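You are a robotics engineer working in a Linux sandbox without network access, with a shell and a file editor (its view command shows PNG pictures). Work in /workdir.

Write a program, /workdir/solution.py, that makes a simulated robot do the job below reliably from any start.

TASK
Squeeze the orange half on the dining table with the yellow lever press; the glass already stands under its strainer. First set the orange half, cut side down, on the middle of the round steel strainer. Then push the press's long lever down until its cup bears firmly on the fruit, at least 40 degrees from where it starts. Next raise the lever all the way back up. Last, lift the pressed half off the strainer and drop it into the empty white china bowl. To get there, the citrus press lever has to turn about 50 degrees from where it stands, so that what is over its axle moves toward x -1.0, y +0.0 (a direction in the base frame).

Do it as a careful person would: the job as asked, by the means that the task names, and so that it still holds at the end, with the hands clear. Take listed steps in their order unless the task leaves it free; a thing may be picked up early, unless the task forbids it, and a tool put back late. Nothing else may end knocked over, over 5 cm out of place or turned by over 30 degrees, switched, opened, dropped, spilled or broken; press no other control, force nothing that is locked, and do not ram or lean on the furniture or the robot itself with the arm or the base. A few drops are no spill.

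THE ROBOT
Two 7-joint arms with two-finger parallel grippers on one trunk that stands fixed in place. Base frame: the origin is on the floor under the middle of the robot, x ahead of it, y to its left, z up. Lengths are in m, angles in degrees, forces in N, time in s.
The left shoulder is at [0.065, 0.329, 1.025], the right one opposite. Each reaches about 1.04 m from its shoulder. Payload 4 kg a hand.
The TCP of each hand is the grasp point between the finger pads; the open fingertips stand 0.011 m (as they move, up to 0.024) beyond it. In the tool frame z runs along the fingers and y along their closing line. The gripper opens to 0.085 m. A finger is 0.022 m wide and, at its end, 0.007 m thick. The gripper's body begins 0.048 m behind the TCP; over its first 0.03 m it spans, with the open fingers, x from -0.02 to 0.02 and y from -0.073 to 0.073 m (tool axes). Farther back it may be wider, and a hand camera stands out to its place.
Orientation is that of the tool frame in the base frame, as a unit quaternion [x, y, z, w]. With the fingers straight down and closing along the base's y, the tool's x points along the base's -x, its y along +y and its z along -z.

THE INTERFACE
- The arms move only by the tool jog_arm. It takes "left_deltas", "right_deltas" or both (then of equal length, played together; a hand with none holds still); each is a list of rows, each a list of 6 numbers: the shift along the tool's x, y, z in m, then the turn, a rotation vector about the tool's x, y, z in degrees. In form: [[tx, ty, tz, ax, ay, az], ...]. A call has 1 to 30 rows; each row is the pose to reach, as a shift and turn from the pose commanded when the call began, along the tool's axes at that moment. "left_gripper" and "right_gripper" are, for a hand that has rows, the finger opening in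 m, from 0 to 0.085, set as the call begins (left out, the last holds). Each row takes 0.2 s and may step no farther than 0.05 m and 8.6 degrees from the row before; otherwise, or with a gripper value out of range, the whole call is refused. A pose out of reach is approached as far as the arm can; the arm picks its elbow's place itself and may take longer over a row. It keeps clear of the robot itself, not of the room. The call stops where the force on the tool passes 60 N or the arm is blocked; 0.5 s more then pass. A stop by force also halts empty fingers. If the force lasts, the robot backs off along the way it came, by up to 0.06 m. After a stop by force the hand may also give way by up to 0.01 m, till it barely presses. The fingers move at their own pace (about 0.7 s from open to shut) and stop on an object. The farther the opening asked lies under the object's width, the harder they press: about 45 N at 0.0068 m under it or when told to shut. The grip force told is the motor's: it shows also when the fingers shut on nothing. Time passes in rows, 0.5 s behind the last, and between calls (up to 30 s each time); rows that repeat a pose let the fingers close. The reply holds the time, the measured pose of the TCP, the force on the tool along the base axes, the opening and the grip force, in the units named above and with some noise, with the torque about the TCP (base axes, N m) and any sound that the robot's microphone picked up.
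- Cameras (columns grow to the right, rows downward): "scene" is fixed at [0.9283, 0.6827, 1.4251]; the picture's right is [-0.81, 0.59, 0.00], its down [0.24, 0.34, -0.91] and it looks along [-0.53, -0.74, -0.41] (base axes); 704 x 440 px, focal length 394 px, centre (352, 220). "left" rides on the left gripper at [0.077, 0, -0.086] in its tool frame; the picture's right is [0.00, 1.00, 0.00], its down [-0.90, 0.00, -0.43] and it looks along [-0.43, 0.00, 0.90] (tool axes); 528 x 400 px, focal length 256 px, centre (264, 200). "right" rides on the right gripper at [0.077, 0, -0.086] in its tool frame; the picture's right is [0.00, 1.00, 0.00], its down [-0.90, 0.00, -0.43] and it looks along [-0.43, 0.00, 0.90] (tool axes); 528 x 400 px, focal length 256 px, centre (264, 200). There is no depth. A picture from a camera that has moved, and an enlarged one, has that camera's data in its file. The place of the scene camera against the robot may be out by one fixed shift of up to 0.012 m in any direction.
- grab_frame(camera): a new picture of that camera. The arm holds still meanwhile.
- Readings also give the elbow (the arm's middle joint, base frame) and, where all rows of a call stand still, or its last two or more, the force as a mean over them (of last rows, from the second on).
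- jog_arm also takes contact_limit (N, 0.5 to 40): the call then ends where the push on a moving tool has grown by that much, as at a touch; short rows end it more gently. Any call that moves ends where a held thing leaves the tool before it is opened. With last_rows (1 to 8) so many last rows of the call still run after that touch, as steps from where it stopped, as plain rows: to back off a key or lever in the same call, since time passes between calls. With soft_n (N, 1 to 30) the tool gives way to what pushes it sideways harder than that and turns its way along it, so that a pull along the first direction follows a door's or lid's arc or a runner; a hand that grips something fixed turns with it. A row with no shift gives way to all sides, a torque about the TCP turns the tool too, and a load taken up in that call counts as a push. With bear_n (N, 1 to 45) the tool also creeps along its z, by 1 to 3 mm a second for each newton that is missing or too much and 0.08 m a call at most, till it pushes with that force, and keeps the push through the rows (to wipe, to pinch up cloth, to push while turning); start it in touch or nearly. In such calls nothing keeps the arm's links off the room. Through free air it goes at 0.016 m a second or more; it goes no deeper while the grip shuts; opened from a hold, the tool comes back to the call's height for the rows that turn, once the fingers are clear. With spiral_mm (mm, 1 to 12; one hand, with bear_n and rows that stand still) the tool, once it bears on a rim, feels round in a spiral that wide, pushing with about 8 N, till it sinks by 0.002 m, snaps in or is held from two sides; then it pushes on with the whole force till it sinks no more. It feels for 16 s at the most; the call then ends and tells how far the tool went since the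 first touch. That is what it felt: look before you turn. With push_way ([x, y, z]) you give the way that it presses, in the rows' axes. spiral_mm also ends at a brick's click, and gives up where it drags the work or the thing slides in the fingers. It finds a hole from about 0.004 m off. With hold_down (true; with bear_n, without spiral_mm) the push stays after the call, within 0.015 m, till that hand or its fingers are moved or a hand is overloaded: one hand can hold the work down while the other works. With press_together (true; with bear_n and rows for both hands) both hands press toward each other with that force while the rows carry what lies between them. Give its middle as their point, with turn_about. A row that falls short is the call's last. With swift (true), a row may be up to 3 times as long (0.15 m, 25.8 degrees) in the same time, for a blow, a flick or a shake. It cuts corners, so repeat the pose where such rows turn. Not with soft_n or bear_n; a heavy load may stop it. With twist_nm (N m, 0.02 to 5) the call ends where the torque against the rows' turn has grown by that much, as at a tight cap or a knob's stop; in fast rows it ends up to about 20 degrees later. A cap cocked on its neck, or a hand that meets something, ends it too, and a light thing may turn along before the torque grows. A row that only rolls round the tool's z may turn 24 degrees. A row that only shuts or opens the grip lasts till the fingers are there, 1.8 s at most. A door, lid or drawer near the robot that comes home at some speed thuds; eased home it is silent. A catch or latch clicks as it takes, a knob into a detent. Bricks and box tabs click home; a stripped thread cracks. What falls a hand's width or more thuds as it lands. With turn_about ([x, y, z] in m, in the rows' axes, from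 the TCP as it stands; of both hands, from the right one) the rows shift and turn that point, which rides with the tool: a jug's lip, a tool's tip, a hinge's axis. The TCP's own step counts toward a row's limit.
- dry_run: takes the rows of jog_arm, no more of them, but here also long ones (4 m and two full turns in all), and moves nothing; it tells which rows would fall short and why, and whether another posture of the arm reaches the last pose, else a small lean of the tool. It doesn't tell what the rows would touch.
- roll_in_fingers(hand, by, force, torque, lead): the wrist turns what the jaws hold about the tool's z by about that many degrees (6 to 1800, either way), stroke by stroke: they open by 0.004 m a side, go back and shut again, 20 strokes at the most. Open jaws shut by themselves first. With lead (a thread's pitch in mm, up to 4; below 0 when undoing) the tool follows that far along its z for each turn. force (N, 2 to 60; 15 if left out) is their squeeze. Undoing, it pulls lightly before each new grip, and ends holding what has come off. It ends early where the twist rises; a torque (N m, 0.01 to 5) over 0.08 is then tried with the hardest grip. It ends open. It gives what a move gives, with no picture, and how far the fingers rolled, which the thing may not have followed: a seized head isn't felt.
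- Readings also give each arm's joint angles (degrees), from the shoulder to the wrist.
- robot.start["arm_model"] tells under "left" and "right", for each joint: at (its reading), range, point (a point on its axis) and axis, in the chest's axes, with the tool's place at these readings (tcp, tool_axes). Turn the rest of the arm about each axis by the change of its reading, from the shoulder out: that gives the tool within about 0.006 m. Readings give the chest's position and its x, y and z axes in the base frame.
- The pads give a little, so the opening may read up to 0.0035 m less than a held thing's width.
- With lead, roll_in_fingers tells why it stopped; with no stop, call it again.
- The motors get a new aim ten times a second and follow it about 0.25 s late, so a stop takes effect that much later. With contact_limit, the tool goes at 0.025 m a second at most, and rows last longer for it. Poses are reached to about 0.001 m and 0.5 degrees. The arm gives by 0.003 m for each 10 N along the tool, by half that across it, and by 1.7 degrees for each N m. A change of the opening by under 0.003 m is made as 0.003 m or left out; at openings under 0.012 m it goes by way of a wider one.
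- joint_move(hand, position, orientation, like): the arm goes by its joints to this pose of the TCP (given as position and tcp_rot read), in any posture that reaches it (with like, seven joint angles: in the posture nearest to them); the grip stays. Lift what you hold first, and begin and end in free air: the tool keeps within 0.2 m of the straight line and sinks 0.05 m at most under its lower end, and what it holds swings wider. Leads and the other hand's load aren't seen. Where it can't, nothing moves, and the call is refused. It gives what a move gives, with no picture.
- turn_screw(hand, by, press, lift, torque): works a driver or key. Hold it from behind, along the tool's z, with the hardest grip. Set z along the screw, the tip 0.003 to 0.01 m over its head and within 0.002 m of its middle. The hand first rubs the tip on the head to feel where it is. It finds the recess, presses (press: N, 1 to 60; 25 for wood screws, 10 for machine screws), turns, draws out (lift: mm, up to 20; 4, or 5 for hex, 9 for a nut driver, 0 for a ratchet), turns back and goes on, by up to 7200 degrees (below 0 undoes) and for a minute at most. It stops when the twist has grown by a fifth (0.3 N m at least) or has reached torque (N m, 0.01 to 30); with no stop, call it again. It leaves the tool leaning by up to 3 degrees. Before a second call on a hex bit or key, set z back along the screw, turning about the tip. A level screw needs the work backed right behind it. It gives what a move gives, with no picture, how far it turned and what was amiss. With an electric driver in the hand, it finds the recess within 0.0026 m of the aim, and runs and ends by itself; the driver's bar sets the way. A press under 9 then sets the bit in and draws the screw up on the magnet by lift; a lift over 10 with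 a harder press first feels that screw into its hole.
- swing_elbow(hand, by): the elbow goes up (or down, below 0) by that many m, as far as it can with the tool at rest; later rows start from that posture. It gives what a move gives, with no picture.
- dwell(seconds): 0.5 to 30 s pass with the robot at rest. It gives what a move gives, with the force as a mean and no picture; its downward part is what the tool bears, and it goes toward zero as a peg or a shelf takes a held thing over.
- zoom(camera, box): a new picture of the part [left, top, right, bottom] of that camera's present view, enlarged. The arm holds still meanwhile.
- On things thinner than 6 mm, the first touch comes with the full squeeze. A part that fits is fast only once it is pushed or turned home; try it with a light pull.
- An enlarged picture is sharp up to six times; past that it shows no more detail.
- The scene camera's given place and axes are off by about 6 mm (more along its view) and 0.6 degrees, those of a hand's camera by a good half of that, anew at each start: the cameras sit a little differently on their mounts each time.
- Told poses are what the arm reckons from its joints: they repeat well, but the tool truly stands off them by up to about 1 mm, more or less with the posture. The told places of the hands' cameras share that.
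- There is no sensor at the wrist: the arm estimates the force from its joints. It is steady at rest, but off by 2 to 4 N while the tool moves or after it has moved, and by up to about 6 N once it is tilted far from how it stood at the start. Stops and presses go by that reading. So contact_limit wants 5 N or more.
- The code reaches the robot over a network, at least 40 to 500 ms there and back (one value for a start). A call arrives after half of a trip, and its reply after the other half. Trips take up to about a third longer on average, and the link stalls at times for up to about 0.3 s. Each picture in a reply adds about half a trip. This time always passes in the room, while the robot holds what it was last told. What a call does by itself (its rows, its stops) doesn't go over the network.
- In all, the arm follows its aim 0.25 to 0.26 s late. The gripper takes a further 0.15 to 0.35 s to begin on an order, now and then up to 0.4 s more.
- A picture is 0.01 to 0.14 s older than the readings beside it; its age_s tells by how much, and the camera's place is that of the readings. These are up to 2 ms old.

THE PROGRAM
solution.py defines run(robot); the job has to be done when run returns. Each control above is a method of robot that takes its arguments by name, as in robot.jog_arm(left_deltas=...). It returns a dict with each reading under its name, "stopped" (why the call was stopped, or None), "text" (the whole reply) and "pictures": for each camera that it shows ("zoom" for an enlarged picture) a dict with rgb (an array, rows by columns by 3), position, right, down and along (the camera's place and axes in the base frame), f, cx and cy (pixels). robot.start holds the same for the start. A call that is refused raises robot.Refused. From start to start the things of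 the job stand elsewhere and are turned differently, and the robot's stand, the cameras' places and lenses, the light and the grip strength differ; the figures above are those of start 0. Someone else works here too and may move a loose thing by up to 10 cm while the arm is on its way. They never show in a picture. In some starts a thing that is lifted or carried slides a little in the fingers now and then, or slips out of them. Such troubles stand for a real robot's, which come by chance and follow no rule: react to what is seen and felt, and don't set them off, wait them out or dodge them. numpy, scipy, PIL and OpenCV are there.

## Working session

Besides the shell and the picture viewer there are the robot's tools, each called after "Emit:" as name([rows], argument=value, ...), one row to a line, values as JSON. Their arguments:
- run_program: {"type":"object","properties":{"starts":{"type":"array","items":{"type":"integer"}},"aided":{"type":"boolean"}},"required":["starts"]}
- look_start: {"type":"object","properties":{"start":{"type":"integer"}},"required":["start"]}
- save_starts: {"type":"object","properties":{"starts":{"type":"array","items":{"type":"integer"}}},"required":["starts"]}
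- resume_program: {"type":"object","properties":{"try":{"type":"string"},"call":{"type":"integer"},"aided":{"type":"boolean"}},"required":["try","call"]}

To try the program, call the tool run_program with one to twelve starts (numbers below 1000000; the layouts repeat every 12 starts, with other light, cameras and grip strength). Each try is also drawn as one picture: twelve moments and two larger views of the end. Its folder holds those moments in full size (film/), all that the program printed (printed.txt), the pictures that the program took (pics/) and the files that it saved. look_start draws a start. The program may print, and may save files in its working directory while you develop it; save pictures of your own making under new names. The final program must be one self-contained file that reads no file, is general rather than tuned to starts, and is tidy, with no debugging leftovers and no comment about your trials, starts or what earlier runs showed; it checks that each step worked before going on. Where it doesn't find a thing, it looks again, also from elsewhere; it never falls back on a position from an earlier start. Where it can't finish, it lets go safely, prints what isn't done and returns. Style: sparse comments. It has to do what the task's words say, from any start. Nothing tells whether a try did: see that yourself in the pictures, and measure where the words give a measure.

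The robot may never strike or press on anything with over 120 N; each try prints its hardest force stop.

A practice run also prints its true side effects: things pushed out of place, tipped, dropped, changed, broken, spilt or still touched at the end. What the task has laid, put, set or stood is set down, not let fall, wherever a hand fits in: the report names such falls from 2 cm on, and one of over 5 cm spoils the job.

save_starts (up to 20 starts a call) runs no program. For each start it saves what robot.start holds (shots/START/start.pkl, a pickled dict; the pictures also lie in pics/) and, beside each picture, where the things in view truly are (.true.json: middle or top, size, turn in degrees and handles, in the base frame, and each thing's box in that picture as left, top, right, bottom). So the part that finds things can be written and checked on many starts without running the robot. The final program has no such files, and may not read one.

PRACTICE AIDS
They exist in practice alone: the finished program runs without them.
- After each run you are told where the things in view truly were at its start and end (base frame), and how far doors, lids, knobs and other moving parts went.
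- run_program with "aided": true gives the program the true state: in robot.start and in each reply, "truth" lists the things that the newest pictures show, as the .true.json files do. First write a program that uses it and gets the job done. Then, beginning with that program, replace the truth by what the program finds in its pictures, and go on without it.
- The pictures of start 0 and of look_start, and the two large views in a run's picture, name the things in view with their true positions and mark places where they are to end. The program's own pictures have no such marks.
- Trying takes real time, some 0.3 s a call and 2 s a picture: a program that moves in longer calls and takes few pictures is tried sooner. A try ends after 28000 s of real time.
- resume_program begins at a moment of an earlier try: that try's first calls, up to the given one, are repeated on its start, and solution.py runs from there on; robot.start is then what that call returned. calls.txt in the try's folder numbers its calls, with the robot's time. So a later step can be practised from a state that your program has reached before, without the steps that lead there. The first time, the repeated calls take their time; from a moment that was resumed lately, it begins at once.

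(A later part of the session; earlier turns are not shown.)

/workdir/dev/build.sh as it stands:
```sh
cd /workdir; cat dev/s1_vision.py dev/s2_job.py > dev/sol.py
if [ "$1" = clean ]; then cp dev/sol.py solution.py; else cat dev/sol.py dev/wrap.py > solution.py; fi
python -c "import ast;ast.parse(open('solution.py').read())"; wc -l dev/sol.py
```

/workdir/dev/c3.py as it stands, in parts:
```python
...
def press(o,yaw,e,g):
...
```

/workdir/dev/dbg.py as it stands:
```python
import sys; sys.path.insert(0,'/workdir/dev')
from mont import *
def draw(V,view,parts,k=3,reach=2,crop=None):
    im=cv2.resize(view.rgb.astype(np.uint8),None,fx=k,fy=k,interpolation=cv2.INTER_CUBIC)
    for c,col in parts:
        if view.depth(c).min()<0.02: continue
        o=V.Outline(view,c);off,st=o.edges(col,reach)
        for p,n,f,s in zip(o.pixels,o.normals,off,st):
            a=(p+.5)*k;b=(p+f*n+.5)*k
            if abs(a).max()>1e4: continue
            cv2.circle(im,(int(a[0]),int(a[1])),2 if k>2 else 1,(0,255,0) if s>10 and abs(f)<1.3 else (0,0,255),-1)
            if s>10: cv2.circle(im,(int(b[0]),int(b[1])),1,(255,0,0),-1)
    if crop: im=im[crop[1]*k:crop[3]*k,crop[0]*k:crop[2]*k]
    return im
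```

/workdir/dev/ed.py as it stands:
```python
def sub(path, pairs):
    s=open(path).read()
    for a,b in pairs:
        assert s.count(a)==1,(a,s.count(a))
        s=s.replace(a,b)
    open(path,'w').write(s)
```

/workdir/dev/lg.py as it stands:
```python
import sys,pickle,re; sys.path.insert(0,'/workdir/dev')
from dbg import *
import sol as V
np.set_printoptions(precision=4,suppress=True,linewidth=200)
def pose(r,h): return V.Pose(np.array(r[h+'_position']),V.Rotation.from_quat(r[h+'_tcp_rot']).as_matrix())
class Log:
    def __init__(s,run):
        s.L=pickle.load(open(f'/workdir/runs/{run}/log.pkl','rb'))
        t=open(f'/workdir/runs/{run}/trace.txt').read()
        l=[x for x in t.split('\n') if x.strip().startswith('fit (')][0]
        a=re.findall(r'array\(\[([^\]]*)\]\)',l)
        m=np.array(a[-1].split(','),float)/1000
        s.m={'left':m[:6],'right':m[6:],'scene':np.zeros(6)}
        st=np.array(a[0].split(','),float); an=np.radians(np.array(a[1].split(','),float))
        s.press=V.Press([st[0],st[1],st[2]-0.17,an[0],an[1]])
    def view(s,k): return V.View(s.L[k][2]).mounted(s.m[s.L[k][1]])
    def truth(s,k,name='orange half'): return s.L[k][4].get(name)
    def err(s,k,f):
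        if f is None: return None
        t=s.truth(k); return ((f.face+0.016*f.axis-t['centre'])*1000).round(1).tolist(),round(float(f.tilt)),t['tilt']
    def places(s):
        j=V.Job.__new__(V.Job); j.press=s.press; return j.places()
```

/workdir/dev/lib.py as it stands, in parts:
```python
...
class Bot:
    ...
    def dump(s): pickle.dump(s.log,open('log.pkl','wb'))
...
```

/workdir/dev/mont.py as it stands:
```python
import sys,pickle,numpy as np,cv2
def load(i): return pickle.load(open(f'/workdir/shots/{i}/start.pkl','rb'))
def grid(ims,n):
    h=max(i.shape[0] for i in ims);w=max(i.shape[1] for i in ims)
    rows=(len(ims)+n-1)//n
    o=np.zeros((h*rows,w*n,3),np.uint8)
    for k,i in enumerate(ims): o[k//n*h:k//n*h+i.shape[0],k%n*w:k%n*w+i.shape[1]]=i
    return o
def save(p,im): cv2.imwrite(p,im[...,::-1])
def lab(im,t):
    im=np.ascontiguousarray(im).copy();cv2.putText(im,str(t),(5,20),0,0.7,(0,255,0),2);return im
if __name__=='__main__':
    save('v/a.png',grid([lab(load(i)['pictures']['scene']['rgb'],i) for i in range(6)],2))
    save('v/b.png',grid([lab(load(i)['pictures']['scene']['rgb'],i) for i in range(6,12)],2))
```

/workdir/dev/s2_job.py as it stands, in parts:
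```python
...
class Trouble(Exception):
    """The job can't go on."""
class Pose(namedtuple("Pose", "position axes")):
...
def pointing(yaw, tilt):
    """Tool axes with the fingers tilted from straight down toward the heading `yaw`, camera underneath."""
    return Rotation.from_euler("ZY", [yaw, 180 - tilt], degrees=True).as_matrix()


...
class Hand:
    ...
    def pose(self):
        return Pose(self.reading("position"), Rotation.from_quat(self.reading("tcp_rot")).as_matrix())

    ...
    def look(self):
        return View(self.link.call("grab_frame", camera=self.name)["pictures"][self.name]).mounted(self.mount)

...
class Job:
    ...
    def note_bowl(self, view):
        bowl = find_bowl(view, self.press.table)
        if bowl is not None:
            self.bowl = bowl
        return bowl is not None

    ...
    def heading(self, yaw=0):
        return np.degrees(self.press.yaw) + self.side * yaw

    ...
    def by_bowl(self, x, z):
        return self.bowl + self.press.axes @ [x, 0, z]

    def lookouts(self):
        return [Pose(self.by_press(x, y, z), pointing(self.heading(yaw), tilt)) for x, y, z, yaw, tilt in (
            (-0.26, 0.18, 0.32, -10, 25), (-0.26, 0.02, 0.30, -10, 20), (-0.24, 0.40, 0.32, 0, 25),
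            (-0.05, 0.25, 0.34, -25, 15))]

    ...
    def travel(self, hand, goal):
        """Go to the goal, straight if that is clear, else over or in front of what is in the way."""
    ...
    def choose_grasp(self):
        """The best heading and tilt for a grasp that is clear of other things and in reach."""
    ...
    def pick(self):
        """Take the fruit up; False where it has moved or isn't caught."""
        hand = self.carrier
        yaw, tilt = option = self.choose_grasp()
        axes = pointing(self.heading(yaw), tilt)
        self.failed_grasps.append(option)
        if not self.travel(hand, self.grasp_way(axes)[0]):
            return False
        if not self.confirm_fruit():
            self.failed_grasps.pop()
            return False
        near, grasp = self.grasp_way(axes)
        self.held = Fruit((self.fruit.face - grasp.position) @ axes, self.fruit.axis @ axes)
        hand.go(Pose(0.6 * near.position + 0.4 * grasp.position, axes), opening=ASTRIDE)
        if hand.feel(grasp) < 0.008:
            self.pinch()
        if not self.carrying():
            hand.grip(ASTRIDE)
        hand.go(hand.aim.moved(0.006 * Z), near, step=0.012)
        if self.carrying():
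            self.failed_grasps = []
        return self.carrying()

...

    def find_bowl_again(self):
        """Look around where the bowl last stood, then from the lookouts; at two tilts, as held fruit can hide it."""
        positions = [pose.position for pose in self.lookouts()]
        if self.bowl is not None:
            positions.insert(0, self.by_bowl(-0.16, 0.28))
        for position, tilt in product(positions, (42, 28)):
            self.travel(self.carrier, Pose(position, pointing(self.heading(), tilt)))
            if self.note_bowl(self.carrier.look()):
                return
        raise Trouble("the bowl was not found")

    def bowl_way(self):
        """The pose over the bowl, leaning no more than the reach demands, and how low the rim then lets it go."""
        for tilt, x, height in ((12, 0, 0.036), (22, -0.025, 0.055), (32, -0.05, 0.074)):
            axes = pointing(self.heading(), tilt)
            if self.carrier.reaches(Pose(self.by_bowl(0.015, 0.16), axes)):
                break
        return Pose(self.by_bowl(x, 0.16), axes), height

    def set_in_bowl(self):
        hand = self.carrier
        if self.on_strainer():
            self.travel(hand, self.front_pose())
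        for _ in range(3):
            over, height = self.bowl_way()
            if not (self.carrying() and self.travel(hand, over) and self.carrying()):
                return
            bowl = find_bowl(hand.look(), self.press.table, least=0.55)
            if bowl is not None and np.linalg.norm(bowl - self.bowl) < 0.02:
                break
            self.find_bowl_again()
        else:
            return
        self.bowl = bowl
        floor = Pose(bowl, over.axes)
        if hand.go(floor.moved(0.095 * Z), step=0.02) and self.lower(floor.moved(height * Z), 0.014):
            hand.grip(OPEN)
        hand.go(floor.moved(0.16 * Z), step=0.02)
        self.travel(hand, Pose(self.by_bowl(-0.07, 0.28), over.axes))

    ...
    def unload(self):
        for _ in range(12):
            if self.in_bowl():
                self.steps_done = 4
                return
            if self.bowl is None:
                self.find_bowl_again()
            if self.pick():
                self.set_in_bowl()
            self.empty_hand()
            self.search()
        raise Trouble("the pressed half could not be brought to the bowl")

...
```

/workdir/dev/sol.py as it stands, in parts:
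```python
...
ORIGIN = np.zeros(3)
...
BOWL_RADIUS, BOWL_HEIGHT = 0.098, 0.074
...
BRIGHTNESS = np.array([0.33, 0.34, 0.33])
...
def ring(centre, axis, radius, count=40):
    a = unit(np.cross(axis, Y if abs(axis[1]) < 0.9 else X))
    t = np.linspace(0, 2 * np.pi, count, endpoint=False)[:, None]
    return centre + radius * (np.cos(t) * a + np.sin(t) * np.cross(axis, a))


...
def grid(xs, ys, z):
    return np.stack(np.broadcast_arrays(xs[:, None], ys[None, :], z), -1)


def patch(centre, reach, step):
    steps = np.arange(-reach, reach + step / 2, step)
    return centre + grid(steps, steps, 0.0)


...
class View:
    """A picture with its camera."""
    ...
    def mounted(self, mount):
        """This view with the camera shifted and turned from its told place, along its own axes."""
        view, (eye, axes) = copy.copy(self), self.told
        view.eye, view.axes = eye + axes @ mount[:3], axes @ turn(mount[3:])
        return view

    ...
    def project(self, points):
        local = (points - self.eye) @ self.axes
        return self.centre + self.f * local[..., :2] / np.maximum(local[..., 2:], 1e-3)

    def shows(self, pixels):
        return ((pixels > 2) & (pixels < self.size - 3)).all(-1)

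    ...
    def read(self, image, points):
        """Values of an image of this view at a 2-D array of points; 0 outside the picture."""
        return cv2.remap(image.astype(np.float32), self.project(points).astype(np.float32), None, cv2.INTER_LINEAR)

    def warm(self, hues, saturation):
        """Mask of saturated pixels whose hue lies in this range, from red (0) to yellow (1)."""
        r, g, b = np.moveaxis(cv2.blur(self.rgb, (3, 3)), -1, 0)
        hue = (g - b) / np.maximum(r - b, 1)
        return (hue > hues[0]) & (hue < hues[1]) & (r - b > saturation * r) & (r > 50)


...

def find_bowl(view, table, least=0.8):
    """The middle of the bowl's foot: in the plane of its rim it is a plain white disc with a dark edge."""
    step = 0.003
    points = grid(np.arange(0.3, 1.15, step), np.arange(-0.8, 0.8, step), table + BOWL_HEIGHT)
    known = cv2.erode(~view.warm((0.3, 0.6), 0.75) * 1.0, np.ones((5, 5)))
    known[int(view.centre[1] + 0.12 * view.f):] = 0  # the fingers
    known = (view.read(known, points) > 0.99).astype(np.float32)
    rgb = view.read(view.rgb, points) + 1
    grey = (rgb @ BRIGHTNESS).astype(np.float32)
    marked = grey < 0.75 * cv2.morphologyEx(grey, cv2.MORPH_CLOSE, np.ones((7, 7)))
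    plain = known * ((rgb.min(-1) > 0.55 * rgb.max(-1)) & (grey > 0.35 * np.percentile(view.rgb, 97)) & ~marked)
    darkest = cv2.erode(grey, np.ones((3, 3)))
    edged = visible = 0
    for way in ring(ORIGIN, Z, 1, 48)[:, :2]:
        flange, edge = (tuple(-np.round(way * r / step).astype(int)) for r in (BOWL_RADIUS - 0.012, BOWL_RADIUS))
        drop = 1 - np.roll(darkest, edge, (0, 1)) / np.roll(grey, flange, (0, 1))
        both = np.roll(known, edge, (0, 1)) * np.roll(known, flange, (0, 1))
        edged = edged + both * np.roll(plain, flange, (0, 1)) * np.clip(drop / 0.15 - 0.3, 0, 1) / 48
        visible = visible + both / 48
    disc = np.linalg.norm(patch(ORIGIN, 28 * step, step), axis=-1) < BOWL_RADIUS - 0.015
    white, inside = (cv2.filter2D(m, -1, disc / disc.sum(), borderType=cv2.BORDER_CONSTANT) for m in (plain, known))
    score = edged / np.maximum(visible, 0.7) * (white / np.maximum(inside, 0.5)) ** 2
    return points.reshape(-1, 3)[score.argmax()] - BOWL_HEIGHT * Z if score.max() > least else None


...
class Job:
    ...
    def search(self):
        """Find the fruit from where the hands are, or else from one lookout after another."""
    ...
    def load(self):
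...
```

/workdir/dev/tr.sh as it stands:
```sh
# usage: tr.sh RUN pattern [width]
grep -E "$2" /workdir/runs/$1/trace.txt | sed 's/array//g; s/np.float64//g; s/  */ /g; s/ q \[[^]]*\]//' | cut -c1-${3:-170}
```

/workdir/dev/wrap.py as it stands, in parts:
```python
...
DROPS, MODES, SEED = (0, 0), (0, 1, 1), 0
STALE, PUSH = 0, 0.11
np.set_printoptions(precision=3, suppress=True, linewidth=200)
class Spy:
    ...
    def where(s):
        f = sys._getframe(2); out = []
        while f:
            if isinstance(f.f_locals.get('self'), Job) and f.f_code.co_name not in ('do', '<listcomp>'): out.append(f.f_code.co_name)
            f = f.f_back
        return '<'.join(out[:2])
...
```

View /workdir/v/a.png

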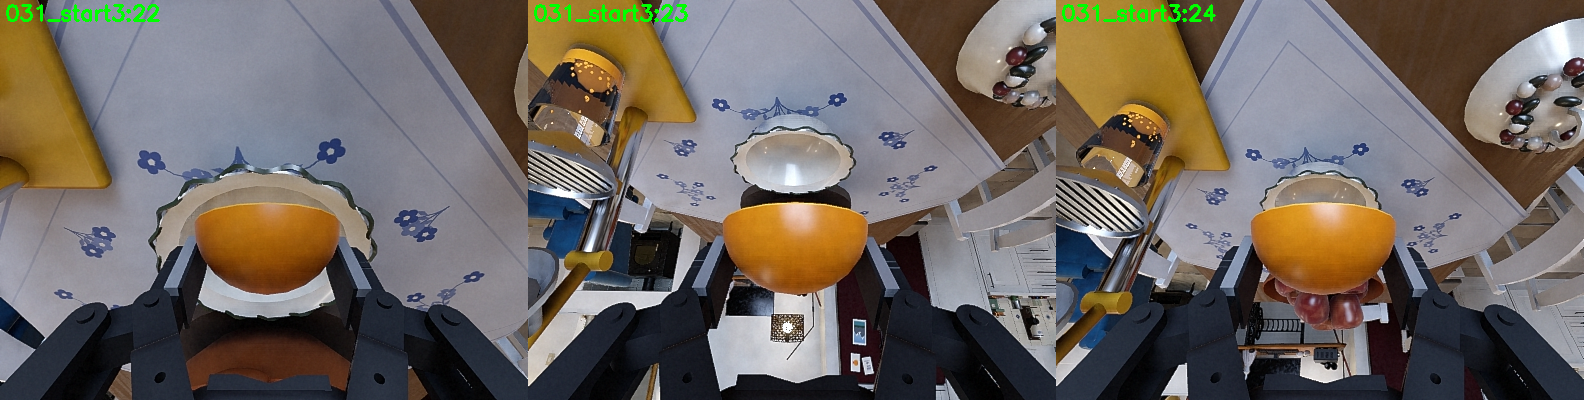

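```bash
cd /workdir/dev && cat > b0.py <<'E'
from lg import *
import glob,json,os
lay={}
for s in range(12):
    for f in glob.glob(f'/workdir/shots/{s}/**/*.true.json',recursive=True):
        d=json.load(open(f)); d=d if isinstance(d,list) else d.get('things',d)
        for t in d:
            if t['name']=='china bowl': lay[s]=t.get('centre') or t.get('middle')
print(len(lay))
items=[]
for p in sorted(glob.glob('/workdir/runs/*/log.pkl')):
    r=p.split('/')[-2]
    try: G=Log(r)
    except Exception as e: continue
    s=int(re.search(r'start(\d+)',r)[1]); n=0
    for k,e in enumerate(G.L):
        w=e[0].split('<')[0]
        if w=='survey': n+=1
        if (w=='survey' and n<3) or (w in('search','set_in_bowl','find_bowl_again') and e[1]=='left'):
            t=e[4].get('china bowl',{}).get('centre') or lay[s%12]
            items.append((r,k,w+e[1][0],e[2],G.m[e[1]],G.press.table,np.array(t)))
print(len(items)); pickle.dump(items,open('/tmp/bowls.pkl','wb'))
E
python b0.py; cat > b1.py <<'E'
from lg import *
from sol import *
from multiprocessing import Pool
cv2.setNumThreads(1)
items=pickle.load(open('/tmp/bowls.pkl','rb'))
def scores(view, table, chan='mean', lo=0.045, hi=0.195, vis=0.7, far=1.15):
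    step = 0.003
    points = V.grid(np.arange(0.3, far, step), np.arange(-0.8, 0.8, step), table + BOWL_HEIGHT)
    known = cv2.erode(~view.warm((0.3, 0.6), 0.75) * 1.0, np.ones((5, 5)))
    known[int(view.centre[1] + 0.12 * view.f):] = 0
    known = (view.read(known, points) > 0.99).astype(np.float32)
    rgb = view.read(view.rgb, points) + 1
    grey = (rgb @ BRIGHTNESS).astype(np.float32) if chan=='mean' else rgb.max(-1)
    marked = grey < 0.75 * cv2.morphologyEx(grey, cv2.MORPH_CLOSE, np.ones((7, 7)))
    plain = known * ((rgb.min(-1) > 0.55 * rgb.max(-1)) & (grey > 0.35 * np.percentile(view.rgb, 97)) & ~marked)
    darkest = cv2.erode(grey, np.ones((3, 3)))
    edged = visible = 0
    for way in ring(ORIGIN, Z, 1, 48)[:, :2]:
        flange, edge = (tuple(-np.round(way * r / step).astype(int)) for r in (BOWL_RADIUS - 0.012, BOWL_RADIUS))
        drop = 1 - np.roll(darkest, edge, (0, 1)) / np.roll(grey, flange, (0, 1))
        both = np.roll(known, edge, (0, 1)) * np.roll(known, flange, (0, 1))
        edged = edged + both * np.roll(plain, flange, (0, 1)) * np.clip((drop-lo)/(hi-lo), 0, 1) / 48
        visible = visible + both / 48
    disc = np.linalg.norm(patch(ORIGIN, 28 * step, step), axis=-1) < BOWL_RADIUS - 0.015
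    white, inside = (cv2.filter2D(m, -1, disc / disc.sum(), borderType=cv2.BORDER_CONSTANT) for m in (plain, known))
    return points, edged / np.maximum(visible, vis) * (white / np.maximum(inside, 0.5)) ** 2
def one(a):
    i,fn,kw=a; r,k,w,pic,m,table,t=items[i]
    P,S=fn(View(pic).mounted(m),table,**kw); d=np.linalg.norm(P[...,:2]-t[:2],axis=-1)
    near=np.where(d<0.025,S,0)
    return near.max(),S[d>0.04].max(),d.ravel()[near.argmax()]
def bench(fn,**kw):
    with Pool(2) as p: R=np.array(p.map(one,[(i,fn,kw) for i in range(len(items))],20))
    W=np.array([it[2] for it in items]); print(kw)
    for w in sorted(set(W)):
        q=R[W==w]; ok=q[:,0]>0.5
        print('  %-18s n=%3d true pct0/5/25/50'%(w,len(q)),np.percentile(q[:,0],[0,5,25,50]).round(2),'false top',np.sort(q[:,1])[-3:].round(2),'err max %.0f'%(q[ok,2].max()*1000 if ok.any() else -1))
    return R
if __name__=='__main__':
    bench(scores); bench(scores,chan='max',lo=0.15,hi=0.35); bench(scores,chan='max',lo=0.25,hi=0.45)
E
time python b1.py
```

```text
12
522
{}
  find_bowl_againl   n= 23 true pct0/5/25/50 [0.   0.   0.1  0.71] false top [0.79 0.82 0.83] err max 19
  searchl            n=277 true pct0/5/25/50 [0.   0.   0.51 0.89] false top [0.81 0.81 0.82] err max 17
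  set_in_bowll       n= 92 true pct0/5/25/50 [0.   0.12 0.7  0.83] false top [0.59 0.61 0.61] err max 10
  surveyl            n= 65 true pct0/5/25/50 [0.78 0.92 0.98 0.99] false top [0.66 0.67 0.67] err max 6
  surveyr            n= 65 true pct0/5/25/50 [0.47 0.67 0.8  0.87] false top [0.76 0.78 0.83] err max 10
{'chan': 'max', 'lo': 0.15, 'hi': 0.35}
  find_bowl_againl   n= 23 true pct0/5/25/50 [0.   0.   0.1  0.65] false top [0.55 0.57 0.61] err max 25
  searchl            n=277 true pct0/5/25/50 [0.   0.   0.49 0.85] false top [0.56 0.56 0.58] err max 16
  set_in_bowll       n= 92 true pct0/5/25/50 [0.   0.1  0.68 0.81] false top [0.47 0.47 0.48] err max 6
  surveyl            n= 65 true pct0/5/25/50 [0.56 0.71 0.91 0.95] false top [0.5 0.5 0.5] err max 4
  surveyr            n= 65 true pct0/5/25/50 [0.3  0.61 0.72 0.82] false top [0.49 0.54 0.58] err max 11
{'chan': 'max', 'lo': 0.25, 'hi': 0.45}
  find_bowl_againl   n= 23 true pct0/5/25/50 [0.   0.   0.09 0.63] false top [0.44 0.45 0.52] err max 4
  searchl            n=277 true pct0/5/25/50 [0.   0.   0.46 0.8 ] false top [0.49 0.5  0.51] err max 17
  set_in_bowll       n= 92 true pct0/5/25/50 [0.   0.1  0.67 0.8 ] false top [0.4  0.42 0.45] err max 5
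  surveyl            n= 65 true pct0/5/25/50 [0.42 0.48 0.74 0.84] false top [0.47 0.48 0.5 ] err max 4
  surveyr            n= 65 true pct0/5/25/50 [0.21 0.36 0.6  0.66] false top [0.42 0.43 0.5 ] err max 11
real	1m14.214s
user	2m3.497s
sys	0m15.380s
```

```bash
cd /workdir/dev && cat > b2.py <<'E'
from b1 import *
from mont import grid as mg, lab, save
kw=dict(chan='max',lo=0.15,hi=0.35)
R=bench(scores,**kw); np.save('/tmp/R.npy',R)
def crop(i,false):
    r,k,w,pic,m,table,t=items[i]; v=View(pic).mounted(m)
    P,S=scores(v,table,**kw); d=np.linalg.norm(P[...,:2]-t[:2],axis=-1)
    c=P.reshape(-1,3)[np.where(d>0.04,S,0).argmax()] if false else np.array([*t[:2],table+BOWL_HEIGHT])
    im=v.read(v.rgb,patch(c,0.13,0.0014)).astype(np.uint8).copy(); cv2.circle(im,(93,93),75,(255,0,0),1)
    return lab(im,'%s:%d %.2f'%(r[4:].replace('start','s'),k,R[i,int(false)]))
def seen(i):
    r,k,w,pic,m,table,t=items[i]; v=View(pic).mounted(m); px=v.project(ring(np.array([*t[:2],table+BOWL_HEIGHT]),Z,BOWL_RADIUS))
    return v.shows(px).all() and px[:,1].max()<(200 if 'bowl' in w else 230) and w!='surveyr'
ok=[i for i in range(len(items)) if seen(i)]
lows=sorted(ok,key=lambda i:R[i,0]); print(len(ok),np.percentile(R[ok,0],[0,5,10,25,50]))
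save('/workdir/v/a.png',mg([crop(i,True) for i in np.argsort(-R[:,1])[:21:3]]+[crop(i,False) for i in lows[:28:2]],7))
E
python b2.py | tail -1
```

```text
101 [0.6369 0.7703 0.8567 0.9287 0.9709]
```

View /workdir/v/a.png

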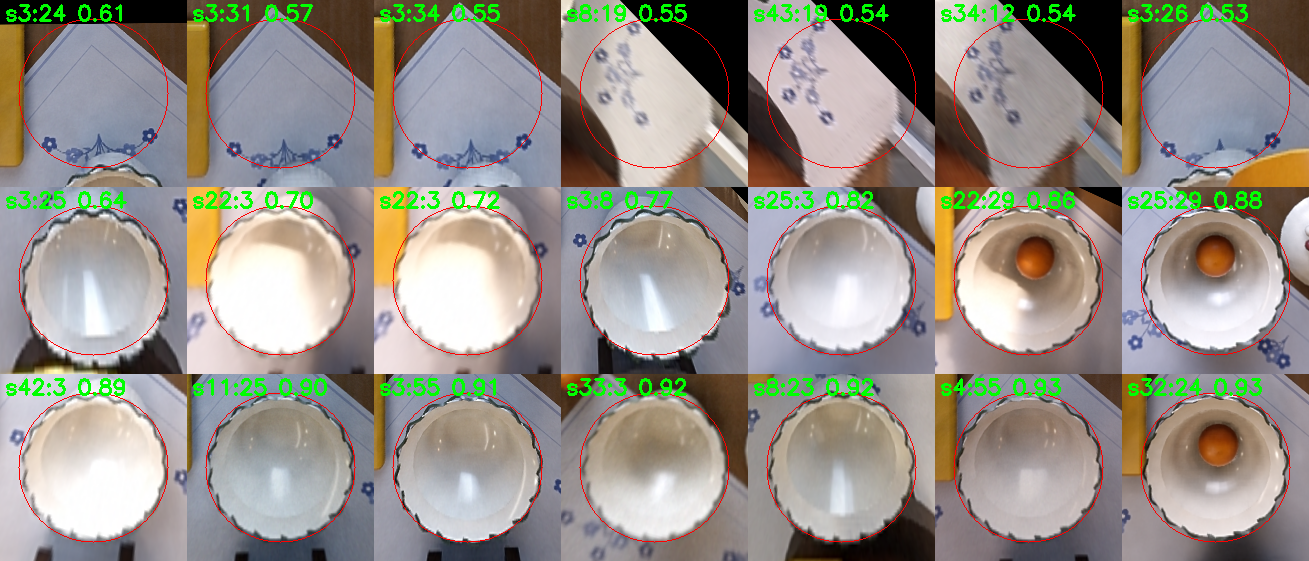

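```bash
cd /workdir/dev && python - <<'E'
from ed import sub
s=open('s1_vision.py').read()
i=s.index('def find_bowl(')
b=s[i:]
b=b.replace("least=0.8","least=0.68").replace("grey = (rgb @ BRIGHTNESS).astype(np.float32)","grey = rgb.max(-1)").replace("0.55 * rgb.max(-1)","0.55 * grey").replace("np.clip(drop / 0.15 - 0.3, 0, 1)","np.clip((drop - 0.15) / 0.2, 0, 1)").replace("grey","light")
open('s1_vision.py','w').write(s[:i]+b); print(b)
s=open('s2_job.py').read()
i=s.index('    def find_bowl_again'); j=s.index('    def bowl_way')
s=s[:i]+'''    def look_for_bowl(self, positions):
        """Look from each position at several tilts, since the fingers hide part of the view."""
        for position, tilt in product(positions, (25, 42, 8)):
            self.travel(self.carrier, Pose(position, pointing(self.heading(), tilt)))
            if self.note_bowl(self.carrier.look()):
                return True
        return False

'''+s[j:]
open('s2_job.py','w').write(s)
sub('s2_job.py',[
("""            bowl = find_bowl(hand.look(), self.press.table, least=0.55)
            if bowl is not None and np.linalg.norm(bowl - self.bowl) < 0.02:
                break
            self.find_bowl_again()
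""","""            bowl = find_bowl(hand.look(), self.press.table, least=0.5)
            if bowl is not None and np.linalg.norm(bowl - self.bowl) < 0.02:
                break
            if not self.look_for_bowl([self.by_bowl(-0.06, 0.22)]):
                self.bowl = None
                return
"""),
("""            if self.bowl is None:
                self.find_bowl_again()
""","""            if self.bowl is None and not self.look_for_bowl([pose.position for pose in self.lookouts()]):
                raise Trouble("the bowl was not found")
"""),
])
sub('wrap.py',[("STALE, PUSH = 0, 0.11","STALE, PUSH = 0, 0.10")])
E
cd .. && sh dev/build.sh && awk 'length>120{print FILENAME": "FNR}' dev/sol.py; cd dev; python - <<'E'
from b1 import *
R=np.load('/tmp/R.npy')
print([(it[0],it[1],round(R[i,0],2)) for i,it in enumerate(items) if it[2]=='set_in_bowll' and R[i,0]<0.62])
print([(it[0],it[1],round(R[i,0],2),round(R[i+1,0],2)) for i,it in enumerate(items) if it[2]=='surveyl' and R[i,0]<0.8])
E
```

```text
def find_bowl(view, table, least=0.68):
    """The middle of the bowl's foot: in the plane of its rim it is a plain white disc with a dark edge."""
    step = 0.003
    points = grid(np.arange(0.3, 1.15, step), np.arange(-0.8, 0.8, step), table + BOWL_HEIGHT)
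    known = cv2.erode(~view.warm((0.3, 0.6), 0.75) * 1.0, np.ones((5, 5)))
    known[int(view.centre[1] + 0.12 * view.f):] = 0  # the fingers
    known = (view.read(known, points) > 0.99).astype(np.float32)
    rgb = view.read(view.rgb, points) + 1
    light = rgb.max(-1)
    marked = light < 0.75 * cv2.morphologyEx(light, cv2.MORPH_CLOSE, np.ones((7, 7)))
    plain = known * ((rgb.min(-1) > 0.55 * light) & (light > 0.35 * np.percentile(view.rgb, 97)) & ~marked)
    darkest = cv2.erode(light, np.ones((3, 3)))
    edged = visible = 0
    for way in ring(ORIGIN, Z, 1, 48)[:, :2]:
        flange, edge = (tuple(-np.round(way * r / step).astype(int)) for r in (BOWL_RADIUS - 0.012, BOWL_RADIUS))
        drop = 1 - np.roll(darkest, edge, (0, 1)) / np.roll(light, flange, (0, 1))
        both = np.roll(known, edge, (0, 1)) * np.roll(known, flange, (0, 1))
        edged = edged + both * np.roll(plain, flange, (0, 1)) * np.clip((drop - 0.15) / 0.2, 0, 1) / 48
        visible = visible + both / 48
    disc = np.linalg.norm(patch(ORIGIN, 28 * step, step), axis=-1) < BOWL_RADIUS - 0.015
    white, inside = (cv2.filter2D(m, -1, disc / disc.sum(), borderType=cv2.BORDER_CONSTANT) for m in (plain, known))
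    score = edged / np.maximum(visible, 0.7) * (white / np.maximum(inside, 0.5)) ** 2
    return points.reshape(-1, 3)[score.argmax()] - BOWL_HEIGHT * Z if score.max() > least else None

1114 dev/sol.py
[('014_start9', 36, np.float64(0.61)), ('014_start9', 38, np.float64(0.61)), ('014_start9', 40, np.float64(0.61)), ('014_start9', 42, np.float64(0.61)), ('026_start24', 22, np.float64(0.53)), ('026_start26', 22, np.float64(0.6)), ('029_start0', 25, np.float64(0.26)), ('029_start4', 25, np.float64(0.59)), ('030_start11', 22, np.float64(0.16)), ('030_start3', 22, np.float64(0.11)), ('030_start8', 22, np.float64(0.09)), ('031_start0', 22, np.float64(0.03)), ('031_start0', 24, np.float64(0.62)), ('031_start3', 22, np.float64(0.04)), ('031_start3', 29, np.float64(0.0)), ('031_start8', 22, np.float64(0.02))]
[('015_start20', 3, np.float64(0.71), np.float64(0.36)), ('015_start22', 3, np.float64(0.71), np.float64(0.77)), ('017_start22', 3, np.float64(0.7), np.float64(0.74)), ('020_start22', 3, np.float64(0.72), np.float64(0.72)), ('026_start24', 3, np.float64(0.56), np.float64(0.3)), ('028_start39', 3, np.float64(0.71), np.float64(0.74))]
```

Emit:
run_program(starts=[3,9,10], aided=true)

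```text
start 3: the program ran to its end; ended at 235 s after 148 calls; force stops 0; side effects: tureen was pushed out of place; picture: runs/032_start3/film.png
truly, at the start (base frame, m): orange half middle [0.522, 0.283, 0.806], turned -56.0 degrees; citrus press strainer top [0.68, -0.07, 0.96], turned -90.0 degrees; citrus press lever middle [0.691, -0.07, 1.131], turned to 0.5 degrees (shut 0.0, open 60.0); china bowl middle [0.725, 0.169, 0.829], turned -87.0 degrees; china lid middle [0.65, 0.46, 0.84], turned -180.0 degrees
truly, at the end (base frame, m): orange half middle [0.818, 0.171, 0.811], turned -60.0 degrees; citrus press strainer top [0.68, -0.07, 0.96], turned -90.0 degrees; citrus press lever middle [0.691, -0.07, 1.132], turned to 0.2 degrees (shut 0.0, open 60.0); china bowl middle [0.814, 0.171, 0.829], turned -87.0 degrees; peach middle [0.961, 0.168, 0.918], turned 85.0 degrees; peach middle [1.012, 0.155, 0.968], turned -85.0 degrees; peach middle [0.987, 0.238, 0.917], turned 72.0 degrees; peach middle [1.037, 0.23, 0.976], turned 62.0 degrees; peach middle [1.012, 0.109, 0.915], turned -40.0 degrees; juice glass middle [0.68, -0.07, 0.858], turned -180.0 degrees; peach middle [1.035, 0.178, 0.901], turned -49.0 degrees; terracotta bowl middle [1.034, 0.18, 0.902], turned -168.0 degrees; citrus press middle [0.66, -0.07, 0.908], turned -90.0 degrees; peach middle [1.086, 0.183, 0.97], turned -176.0 degrees; peach middle [1.057, 0.248, 0.91], turned -156.0 degrees; wooden riser middle [1.034, 0.18, 0.824], turned -180.0 degrees
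truly, parts that move: citrus press lever turns from 0 (shut) to 60 (open) degrees: 0.5 at the start, -0 to 60 on the way, 0.2 at the end

start 9: the program ran to its end; ended at 237 s after 111 calls; force stops 0; side effects: tureen was pushed out of place; picture: runs/032_start9/film.png
truly, at the start (base frame, m): orange half middle [0.498, 0.028, 0.806], turned 154.0 degrees; citrus press strainer top [0.68, -0.12, 0.96], turned -90.0 degrees; citrus press lever middle [0.691, -0.12, 1.131], turned to 0.5 degrees (shut 0.0, open 60.0); china bowl middle [0.595, 0.193, 0.829], turned 177.0 degrees; china lid middle [0.65, 0.41, 0.84], turned -180.0 degrees
truly, at the end (base frame, m): orange half middle [0.669, 0.191, 0.809], turned 154.0 degrees; citrus press strainer top [0.68, -0.12, 0.96], turned -90.0 degrees; citrus press lever middle [0.691, -0.12, 1.132], turned to 0.3 degrees (shut 0.0, open 60.0); china bowl middle [0.675, 0.193, 0.829], turned 177.0 degrees; juice glass middle [0.68, -0.12, 0.858], turned -180.0 degrees; citrus press middle [0.66, -0.12, 0.908], turned -90.0 degrees; china lid middle [0.65, 0.41, 0.84], turned -180.0 degrees; peach middle [0.962, 0.118, 0.918], turned 85.0 degrees; peach middle [0.987, 0.188, 0.917], turned 72.0 degrees; peach middle [1.013, 0.105, 0.968], turned -85.0 degrees; peach middle [1.038, 0.18, 0.976], turned 62.0 degrees
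truly, parts that move: citrus press lever turns from 0 (shut) to 60 (open) degrees: 0.5 at the start, -0 to 60 on the way, 0.3 at the end

start 10: the program ran to its end; ended at 214 s after 106 calls; force stops 0; side effects: tureen was pushed out of place; picture: runs/032_start10/film.png
truly, at the start (base frame, m): orange half middle [0.509, 0.215, 0.806], turned 28.0 degrees; citrus press strainer top [0.68, -0.07, 0.96], turned -90.0 degrees; citrus press lever middle [0.691, -0.07, 1.131], turned to 0.5 degrees (shut 0.0, open 60.0); china bowl middle [0.697, 0.152, 0.829], turned -174.0 degrees; china lid middle [0.65, 0.46, 0.84], turned -180.0 degrees
truly, at the end (base frame, m): orange half middle [0.785, 0.152, 0.809], turned 13.0 degrees; citrus press strainer top [0.68, -0.07, 0.96], turned -90.0 degrees; citrus press lever middle [0.691, -0.07, 1.132], turned to 0.1 degrees (shut 0.0, open 60.0); china bowl middle [0.787, 0.151, 0.829], turned -175.0 degrees; peach middle [0.962, 0.168, 0.918], turned 85.0 degrees; peach middle [1.013, 0.155, 0.968], turned -85.0 degrees; peach middle [0.987, 0.238, 0.917], turned 72.0 degrees; juice glass middle [0.68, -0.07, 0.858], turned -180.0 degrees; peach middle [1.013, 0.109, 0.915], turned -40.0 degrees; citrus press middle [0.66, -0.07, 0.908], turned -90.0 degrees; peach middle [1.038, 0.23, 0.976], turned 62.0 degrees; peach middle [1.036, 0.178, 0.901], turned -49.0 degrees; terracotta bowl middle [1.035, 0.18, 0.902], turned -168.0 degrees; peach middle [1.087, 0.183, 0.97], turned -176.0 degrees; peach middle [1.058, 0.248, 0.91], turned -156.0 degrees; wooden riser middle [1.035, 0.18, 0.824], turned -180.0 degrees
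truly, parts that move: citrus press lever turns from 0 (shut) to 60 (open) degrees: 0.5 at the start, -0 to 60 on the way, 0.1 at the end
```

```bash
cd /workdir && python dev/story.py $(ls runs | grep ^032); sed -n '/PUSHED/,$p' runs/032_start3/trace.txt | sed 's/array//g; s/np.float64//g; s/  */ /g; s/ q \[[^]]*\]//' | cut -c1-165 | grep -E "bowl" | grep -v " pic " | head -50; cd dev; cat > b3.py <<'E'
from b1 import *
from mont import grid as mg, lab, save
want=[('026_start24',3),('026_start24',22),('026_start26',22),('014_start9',36),('015_start20',3),('028_start39',3)]
a=[];b=[];c_=[]
for r,k,w,pic,m,table,t in items:
    if (r,k) in want:
        v=View(pic).mounted(m); c=np.array([*t[:2],table+BOWL_HEIGHT]); P=patch(c,0.13,0.003)
        rgb=v.read(v.rgb,P)+1; light=rgb.max(-1)
        marked = light < 0.75 * cv2.morphologyEx(light, cv2.MORPH_CLOSE, np.ones((7, 7)))
        M=np.stack([rgb.min(-1)<=0.55*light,light<=0.35*np.percentile(v.rgb,97),marked],-1)*255
        up=lambda x:cv2.resize(np.clip(x,0,255).astype(np.uint8),(220,220),interpolation=0)
        a.append(lab(up(rgb),r[4:]+':%d'%k)); b.append(up(M))
save('/workdir/v/a.png',mg(a+b,len(a)))
E
python b3.py
```

```text
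032_start10: see(0.510 0.216 0.791 t0 e1 t0) short pinch#15:28N set_on_strainer#21 see(0.682 -0.071 0.961 t1 e1 t0) steady_press#34 release_press#63 see(0.683 -0.071 0.959 t1 e1 t0) pinch#86:23N set_in_bowl#100 see(0.781 0.151 0.794 t0 e4 t0)
032_start3: see(0.522 0.286 0.788 t0 e3 t0) short pinch#13:27N LOST#14 see(0.528 0.287 0.791 t2 e3 t0) short pinch#25:26N LOST#27 see(0.531 0.224 0.790 t2 e3 t0) pinch#36:26N LOST#37 see(0.531 0.224 0.791 t2 e3 t0) pinch#46:28N set_on_strainer#52 see(0.683 -0.069 0.961 t1 e2 t0) steady_press#67 release_press#98 see(0.682 -0.069 0.960 t1 e2 t0) pinch#122:24N LOST#123 see(0.663 -0.069 0.963 t4 e2 t5) pinch#133:27N short set_in_bowl#142 see(0.816 0.170 0.795 t0 e2 t1)
032_start9: see(0.495 0.027 0.792 t1 e3 t0) pinch#15:21N set_on_strainer#20 see(0.682 -0.121 0.961 t0 e1 t0) steady_press#33 release_press#65 see(0.682 -0.121 0.959 t1 e0 t0) pinch#92:22N set_in_bowl#105 see(0.668 0.192 0.794 t0 e1 t0)
 find_bowl (([0.831, 0.175, 0.791]), [0.816, 0.171, 0.83]) 0.07s
 find_in_bowl None 0.01s
136 216.7 l travel<set_in_bowl 4 [0.5613, -0.0699, 1.0396] F [1.2, -0.8, -0.5] w 0.0632 20.5 
140 223.5 l travel<set_in_bowl 30 [0.806, 0.1748, 0.9507] F [0.6, 0.2, -0.8] w 0.0632 20.1 
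 find_bowl (([0.819, 0.172, 0.791]), [0.816, 0.171, 0.83]) 0.08s
142 225.2 l set_in_bowl<wrapped 5 [0.8197, 0.1721, 0.886] F [0.1, 0.1, -2.6] w 0.0632 20.8 
143 228.6 l lower<set_in_bowl 14 [0.8177, 0.1711, 0.832] F [-0.9, 0.2, 1.0] w 0.0632 20.7 
144 230.6 l set_in_bowl<wrapped 4 [0.8183, 0.1713, 0.832] F [-0.1, 0.1, 0.5] w 0.0851 0.0 
145 232.5 l set_in_bowl<wrapped 7 [0.8201, 0.1728, 0.9506] F [-0.8, -1.4, -1.6] w 0.0851 0.1 
146 234.3 l travel<set_in_bowl 6 [0.749, 0.1719, 1.0705] F [-1.0, -0.7, -0.1] w 0.0851 0.1 
 find_bowl (([0.816, 0.172, 0.791]), [0.814, 0.171, 0.829]) 0.07s
 find_in_bowl (([0.816, 0.17 , 0.795]), 0.0, 'err', (([-2. , -0.5, -0.4]), 1)) 0.01s
```

View /workdir/v/a.png

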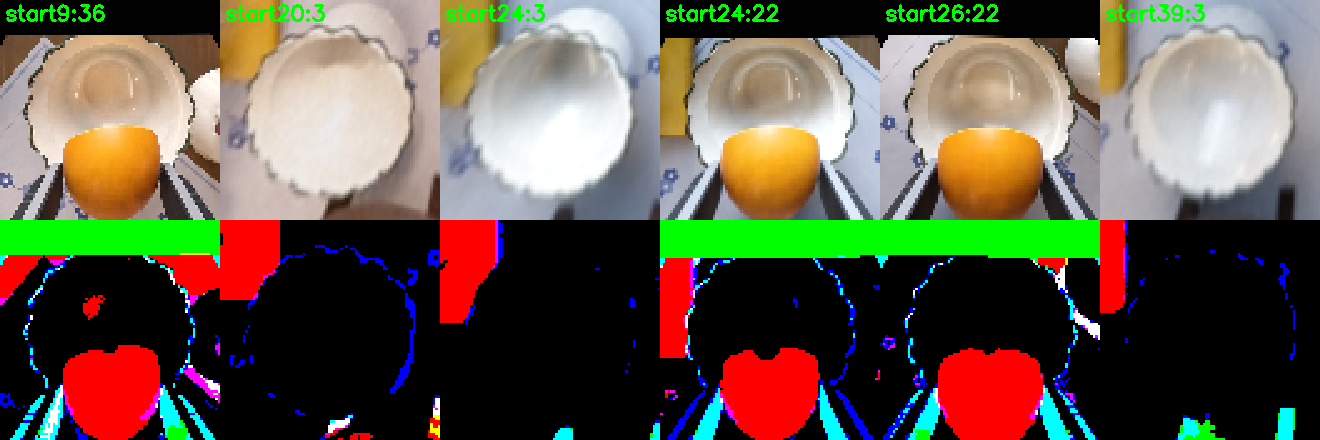

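```bash
cd /workdir && sh dev/tr.sh 032_start3 "^ +fit \(|^(1[1-4]|2[4-7]|3[5-7]|4[5-9]|12[1-3]) " 200; cd dev; cat > b4.py <<'E'
from b1 import *
import inspect,b1
src=inspect.getsource(scores).replace("def scores(","def s2(").replace("far=1.15","far=1.15, pw=2").replace("marked = grey < 0.75 * cv2.morphologyEx(grey, cv2.MORPH_CLOSE, np.ones((7, 7)))","marked = rgb[...,0] < 0.75 * cv2.morphologyEx(rgb[...,0], cv2.MORPH_CLOSE, np.ones((9, 9)))").replace("** 2","** pw")
exec(src)
if __name__=='__main__':
    bench(s2,chan='max',lo=0.1,hi=0.22,pw=2); bench(s2,chan='max',lo=0.1,hi=0.22,pw=4); bench(s2,chan='max',lo=0.14,hi=0.24,pw=3)
E
python b4.py
```

```text
 fit ((([ 0.68 , -0.069, 0.959]), ([-0.1, 59.5]), 'err', ([ 0.5, 0.8, -0.5]), 0.5), ([ -1.5, -0.3, -3.8, -2.2, -1. , -10.8, 3.3, -0.3, -1.3, -1.3, -0.6, 1.8]), {'strip a': 0.86, 'strip b': 0.94, 'base
11 34.5 l pick<wrapped 2 [0.5195, 0.2837, 0.8419] F [0.3, 0.5, 0.8] w 0.0812 0.1 
12 36.6 l pick<wrapped 8 [0.52, 0.2849, 0.8121] F [0.8, -1.4, -0.5] w 0.0812 0.0 
13 39.3 l pinch<pick 4 [0.5196, 0.2846, 0.8124] F [1.4, 0.1, -0.6] w 0.0648 26.9 
14 41.1 l pick<wrapped 6 [0.5194, 0.2833, 0.8619] F [-0.5, -0.3, -0.2] w 0.0592 0.1 stopped in row 6 (left hand): the held thing left the tool; the commanded pose is now the 
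24 51.0 l pick<wrapped 8 [0.5261, 0.2854, 0.8115] F [1.0, -0.3, 0.1] w 0.0812 0.1 
25 53.4 l pinch<pick 4 [0.5259, 0.2856, 0.8127] F [1.2, 0.2, 2.9] w 0.0644 26.2 
26 55.2 l pick<wrapped 6 [0.5261, 0.2863, 0.8625] F [0.5, -0.5, -2.3] w 0.0632 21.8 
27 56.6 l travel<set_on_strainer 17 [0.5353, 0.1941, 0.9073] F [1.2, -0.7, -0.2] w 0.0572 0.2 stopped in row 5 (left hand): the held thing left the tool; the commanded pose is now the 
35 66.1 l pick<wrapped 8 [0.5291, 0.2235, 0.8122] F [0.8, -0.9, 0.2] w 0.0812 0.0 
36 68.6 l pinch<pick 4 [0.5289, 0.2237, 0.8127] F [0.9, -0.6, 2.7] w 0.0644 26.1 
37 70.0 l pick<wrapped 6 [0.5279, 0.2214, 0.8613] F [1.1, -1.3, 0.6] w 0.0589 0.0 stopped in row 6 (left hand): the held thing left the tool; the commanded pose is now the 
45 78.2 l pick<wrapped 8 [0.5283, 0.2235, 0.8124] F [1.4, -0.1, 0.3] w 0.0808 0.0 
46 80.2 l pinch<pick 4 [0.5285, 0.2244, 0.8126] F [0.0, -0.4, -0.2] w 0.0644 28.5 
47 82.0 l pick<wrapped 6 [0.5292, 0.224, 0.8618] F [0.6, -0.4, -1.0] w 0.0644 28.1 
48 85.5 l travel<set_on_strainer 15 [0.5595, -0.0696, 1.0376] F [0.0, -1.0, -1.2] w 0.0644 27.7 
49 86.5 l travel<set_on_strainer 2 [0.5618, -0.0695, 1.0383] F [-0.1, -1.8, -1.1] w 0.0644 28.3 
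121 197.1 l pick<wrapped 9 [0.6813, -0.0684, 0.9834] F [0.7, -0.1, -0.3] w 0.0812 0.0 
122 199.5 l pinch<pick 4 [0.6811, -0.0683, 0.9835] F [0.4, -0.1, -0.3] w 0.0641 24.4 
123 201.2 l pick<wrapped 7 [0.6388, -0.0699, 1.0256] F [2.4, -0.5, -0.8] w 0.0592 0.0 stopped in row 7 (left hand): the held thing left the tool; the commanded pose is now the 
{'chan': 'max', 'lo': 0.1, 'hi': 0.22, 'pw': 2}
  find_bowl_againl   n= 23 true pct0/5/25/50 [0.   0.   0.1  0.67] false top [0.67 0.67 0.68] err max 13
  searchl            n=277 true pct0/5/25/50 [0.   0.   0.51 0.86] false top [0.63 0.65 0.67] err max 16
  set_in_bowll       n= 92 true pct0/5/25/50 [0.   0.12 0.7  0.81] false top [0.5  0.5  0.53] err max 9
  surveyl            n= 65 true pct0/5/25/50 [0.68 0.88 0.97 0.99] false top [0.58 0.59 0.61] err max 6
  surveyr            n= 65 true pct0/5/25/50 [0.41 0.67 0.8  0.86] false top [0.62 0.63 0.67] err max 10
{'chan': 'max', 'lo': 0.1, 'hi': 0.22, 'pw': 4}
  find_bowl_againl   n= 23 true pct0/5/25/50 [0.   0.   0.03 0.65] false top [0.64 0.65 0.65] err max 21
  searchl            n=277 true pct0/5/25/50 [0.   0.   0.4  0.86] false top [0.61 0.64 0.64] err max 16
  set_in_bowll       n= 92 true pct0/5/25/50 [0.   0.03 0.57 0.78] false top [0.46 0.47 0.49] err max 9
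  surveyl            n= 65 true pct0/5/25/50 [0.68 0.88 0.97 0.99] false top [0.55 0.57 0.58] err max 6
  surveyr            n= 65 true pct0/5/25/50 [0.41 0.66 0.8  0.86] false top [0.61 0.62 0.65] err max 10
{'chan': 'max', 'lo': 0.14, 'hi': 0.24, 'pw': 3}
  find_bowl_againl   n= 23 true pct0/5/25/50 [0.   0.   0.05 0.64] false top [0.61 0.61 0.62] err max 21
  searchl            n=277 true pct0/5/25/50 [0.   0.   0.46 0.86] false top [0.58 0.59 0.62] err max 16
  set_in_bowll       n= 92 true pct0/5/25/50 [0.   0.06 0.61 0.79] false top [0.46 0.47 0.47] err max 9
  surveyl            n= 65 true pct0/5/25/50 [0.64 0.85 0.96 0.98] false top [0.54 0.55 0.55] err max 6
  surveyr            n= 65 true pct0/5/25/50 [0.37 0.65 0.77 0.86] false top [0.55 0.56 0.62] err max 10
```

```bash
cd /workdir/dev && python - <<'E'
from ed import sub
sub('s1_vision.py',[
("least=0.68","least=0.73"),
("""    light = rgb.max(-1)
    marked = light < 0.75 * cv2.morphologyEx(light, cv2.MORPH_CLOSE, np.ones((7, 7)))
""","""    red, light = rgb[..., 0], rgb.max(-1)
    marked = red < 0.75 * cv2.morphologyEx(red, cv2.MORPH_CLOSE, np.ones((9, 9)))
"""),
("(drop - 0.15) / 0.2","(drop - 0.14) / 0.1"),
])
sub('s2_job.py',[
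("""            if self.bowl is None and not self.look_for_bowl([pose.position for pose in self.lookouts()]):
                raise Trouble("the bowl was not found")
""",""),
("""        hand = self.carrier
        yaw, tilt = option = self.choose_grasp()
""","""        hand = self.carrier
        if self.bowl is None and not self.look_for_bowl([pose.position for pose in self.lookouts()]):
            raise Trouble("the bowl was not found")
        yaw, tilt = option = self.choose_grasp()
"""),
("((12, 0, 0.036), (22, -0.025, 0.055), (32, -0.05, 0.074))","((12, -0.015, 0.036), (22, -0.03, 0.055), (32, -0.05, 0.074))"),
])
sub('wrap.py',[("STALE, PUSH = 0, 0.10","STALE, PUSH = 0, 0")])
E
cd .. && sh dev/build.sh && cd dev && python - <<'E'
from b1 import *
def f(i):
    r,k,w,pic,m,table,t=items[i]; b=find_bowl(View(pic).mounted(m),table,**({'least':0.5} if w=='set_in_bowll' else {}))
    return -1 if b is None else np.linalg.norm((b-t)[:2])
R=np.array([f(i) for i in range(len(items))]); W=np.array([it[2] for it in items])
for w in sorted(set(W)): q=R[W==w]; print(w,len(q),'none',(q<0).sum(),'worst',np.sort(q)[-3:])
# last look of each run: must show the bowl
last={it[0]:i for i,it in enumerate(items)}
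print([r for r,i in last.items() if R[i]<0 and r[:3]>='026'])
E
```

```text
1114 dev/sol.py
find_bowl_againl 23 none 14 worst [0.0022 0.0022 0.0028]
searchl 277 none 99 worst [0.013  0.0133 0.016 ]
set_in_bowll 92 none 8 worst [0.005  0.0054 0.0092]
surveyl 65 none 1 worst [0.0042 0.0042 0.0061]
surveyr 65 none 8 worst [0.0073 0.0078 0.01  ]
['030_start8']
```

```bash
cd /workdir && python - <<'E'
import ast,re,collections
src=open('dev/sol.py').read(); t=ast.parse(src)
words=collections.Counter(re.findall(r'\w+',src))
names=set()
for n in ast.walk(t):
    if isinstance(n,(ast.FunctionDef,ast.ClassDef)): names.add(n.name)
    if isinstance(n,ast.Name) and isinstance(n.ctx,ast.Store): names.add(n.id)
    if isinstance(n,ast.Attribute) and isinstance(n.ctx,ast.Store): names.add(n.attr)
    if isinstance(n,ast.alias): names.add(n.asname or n.name)
print('once:',[n for n in names if words[n]<2])
for f in ast.walk(t):
    if isinstance(f,ast.FunctionDef):
        st={n.id for n in ast.walk(f) if isinstance(n,ast.Name) and isinstance(n.ctx,ast.Store)}|{a.arg for a in f.args.args}
        ld={n.id for n in ast.walk(f) if isinstance(n,ast.Name) and isinstance(n.ctx,ast.Load)}
        if st-ld-{'_','self'}: print(f.name,st-ld)
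E
```

```text
once: ['run', 'FRUIT_HEIGHT']
```

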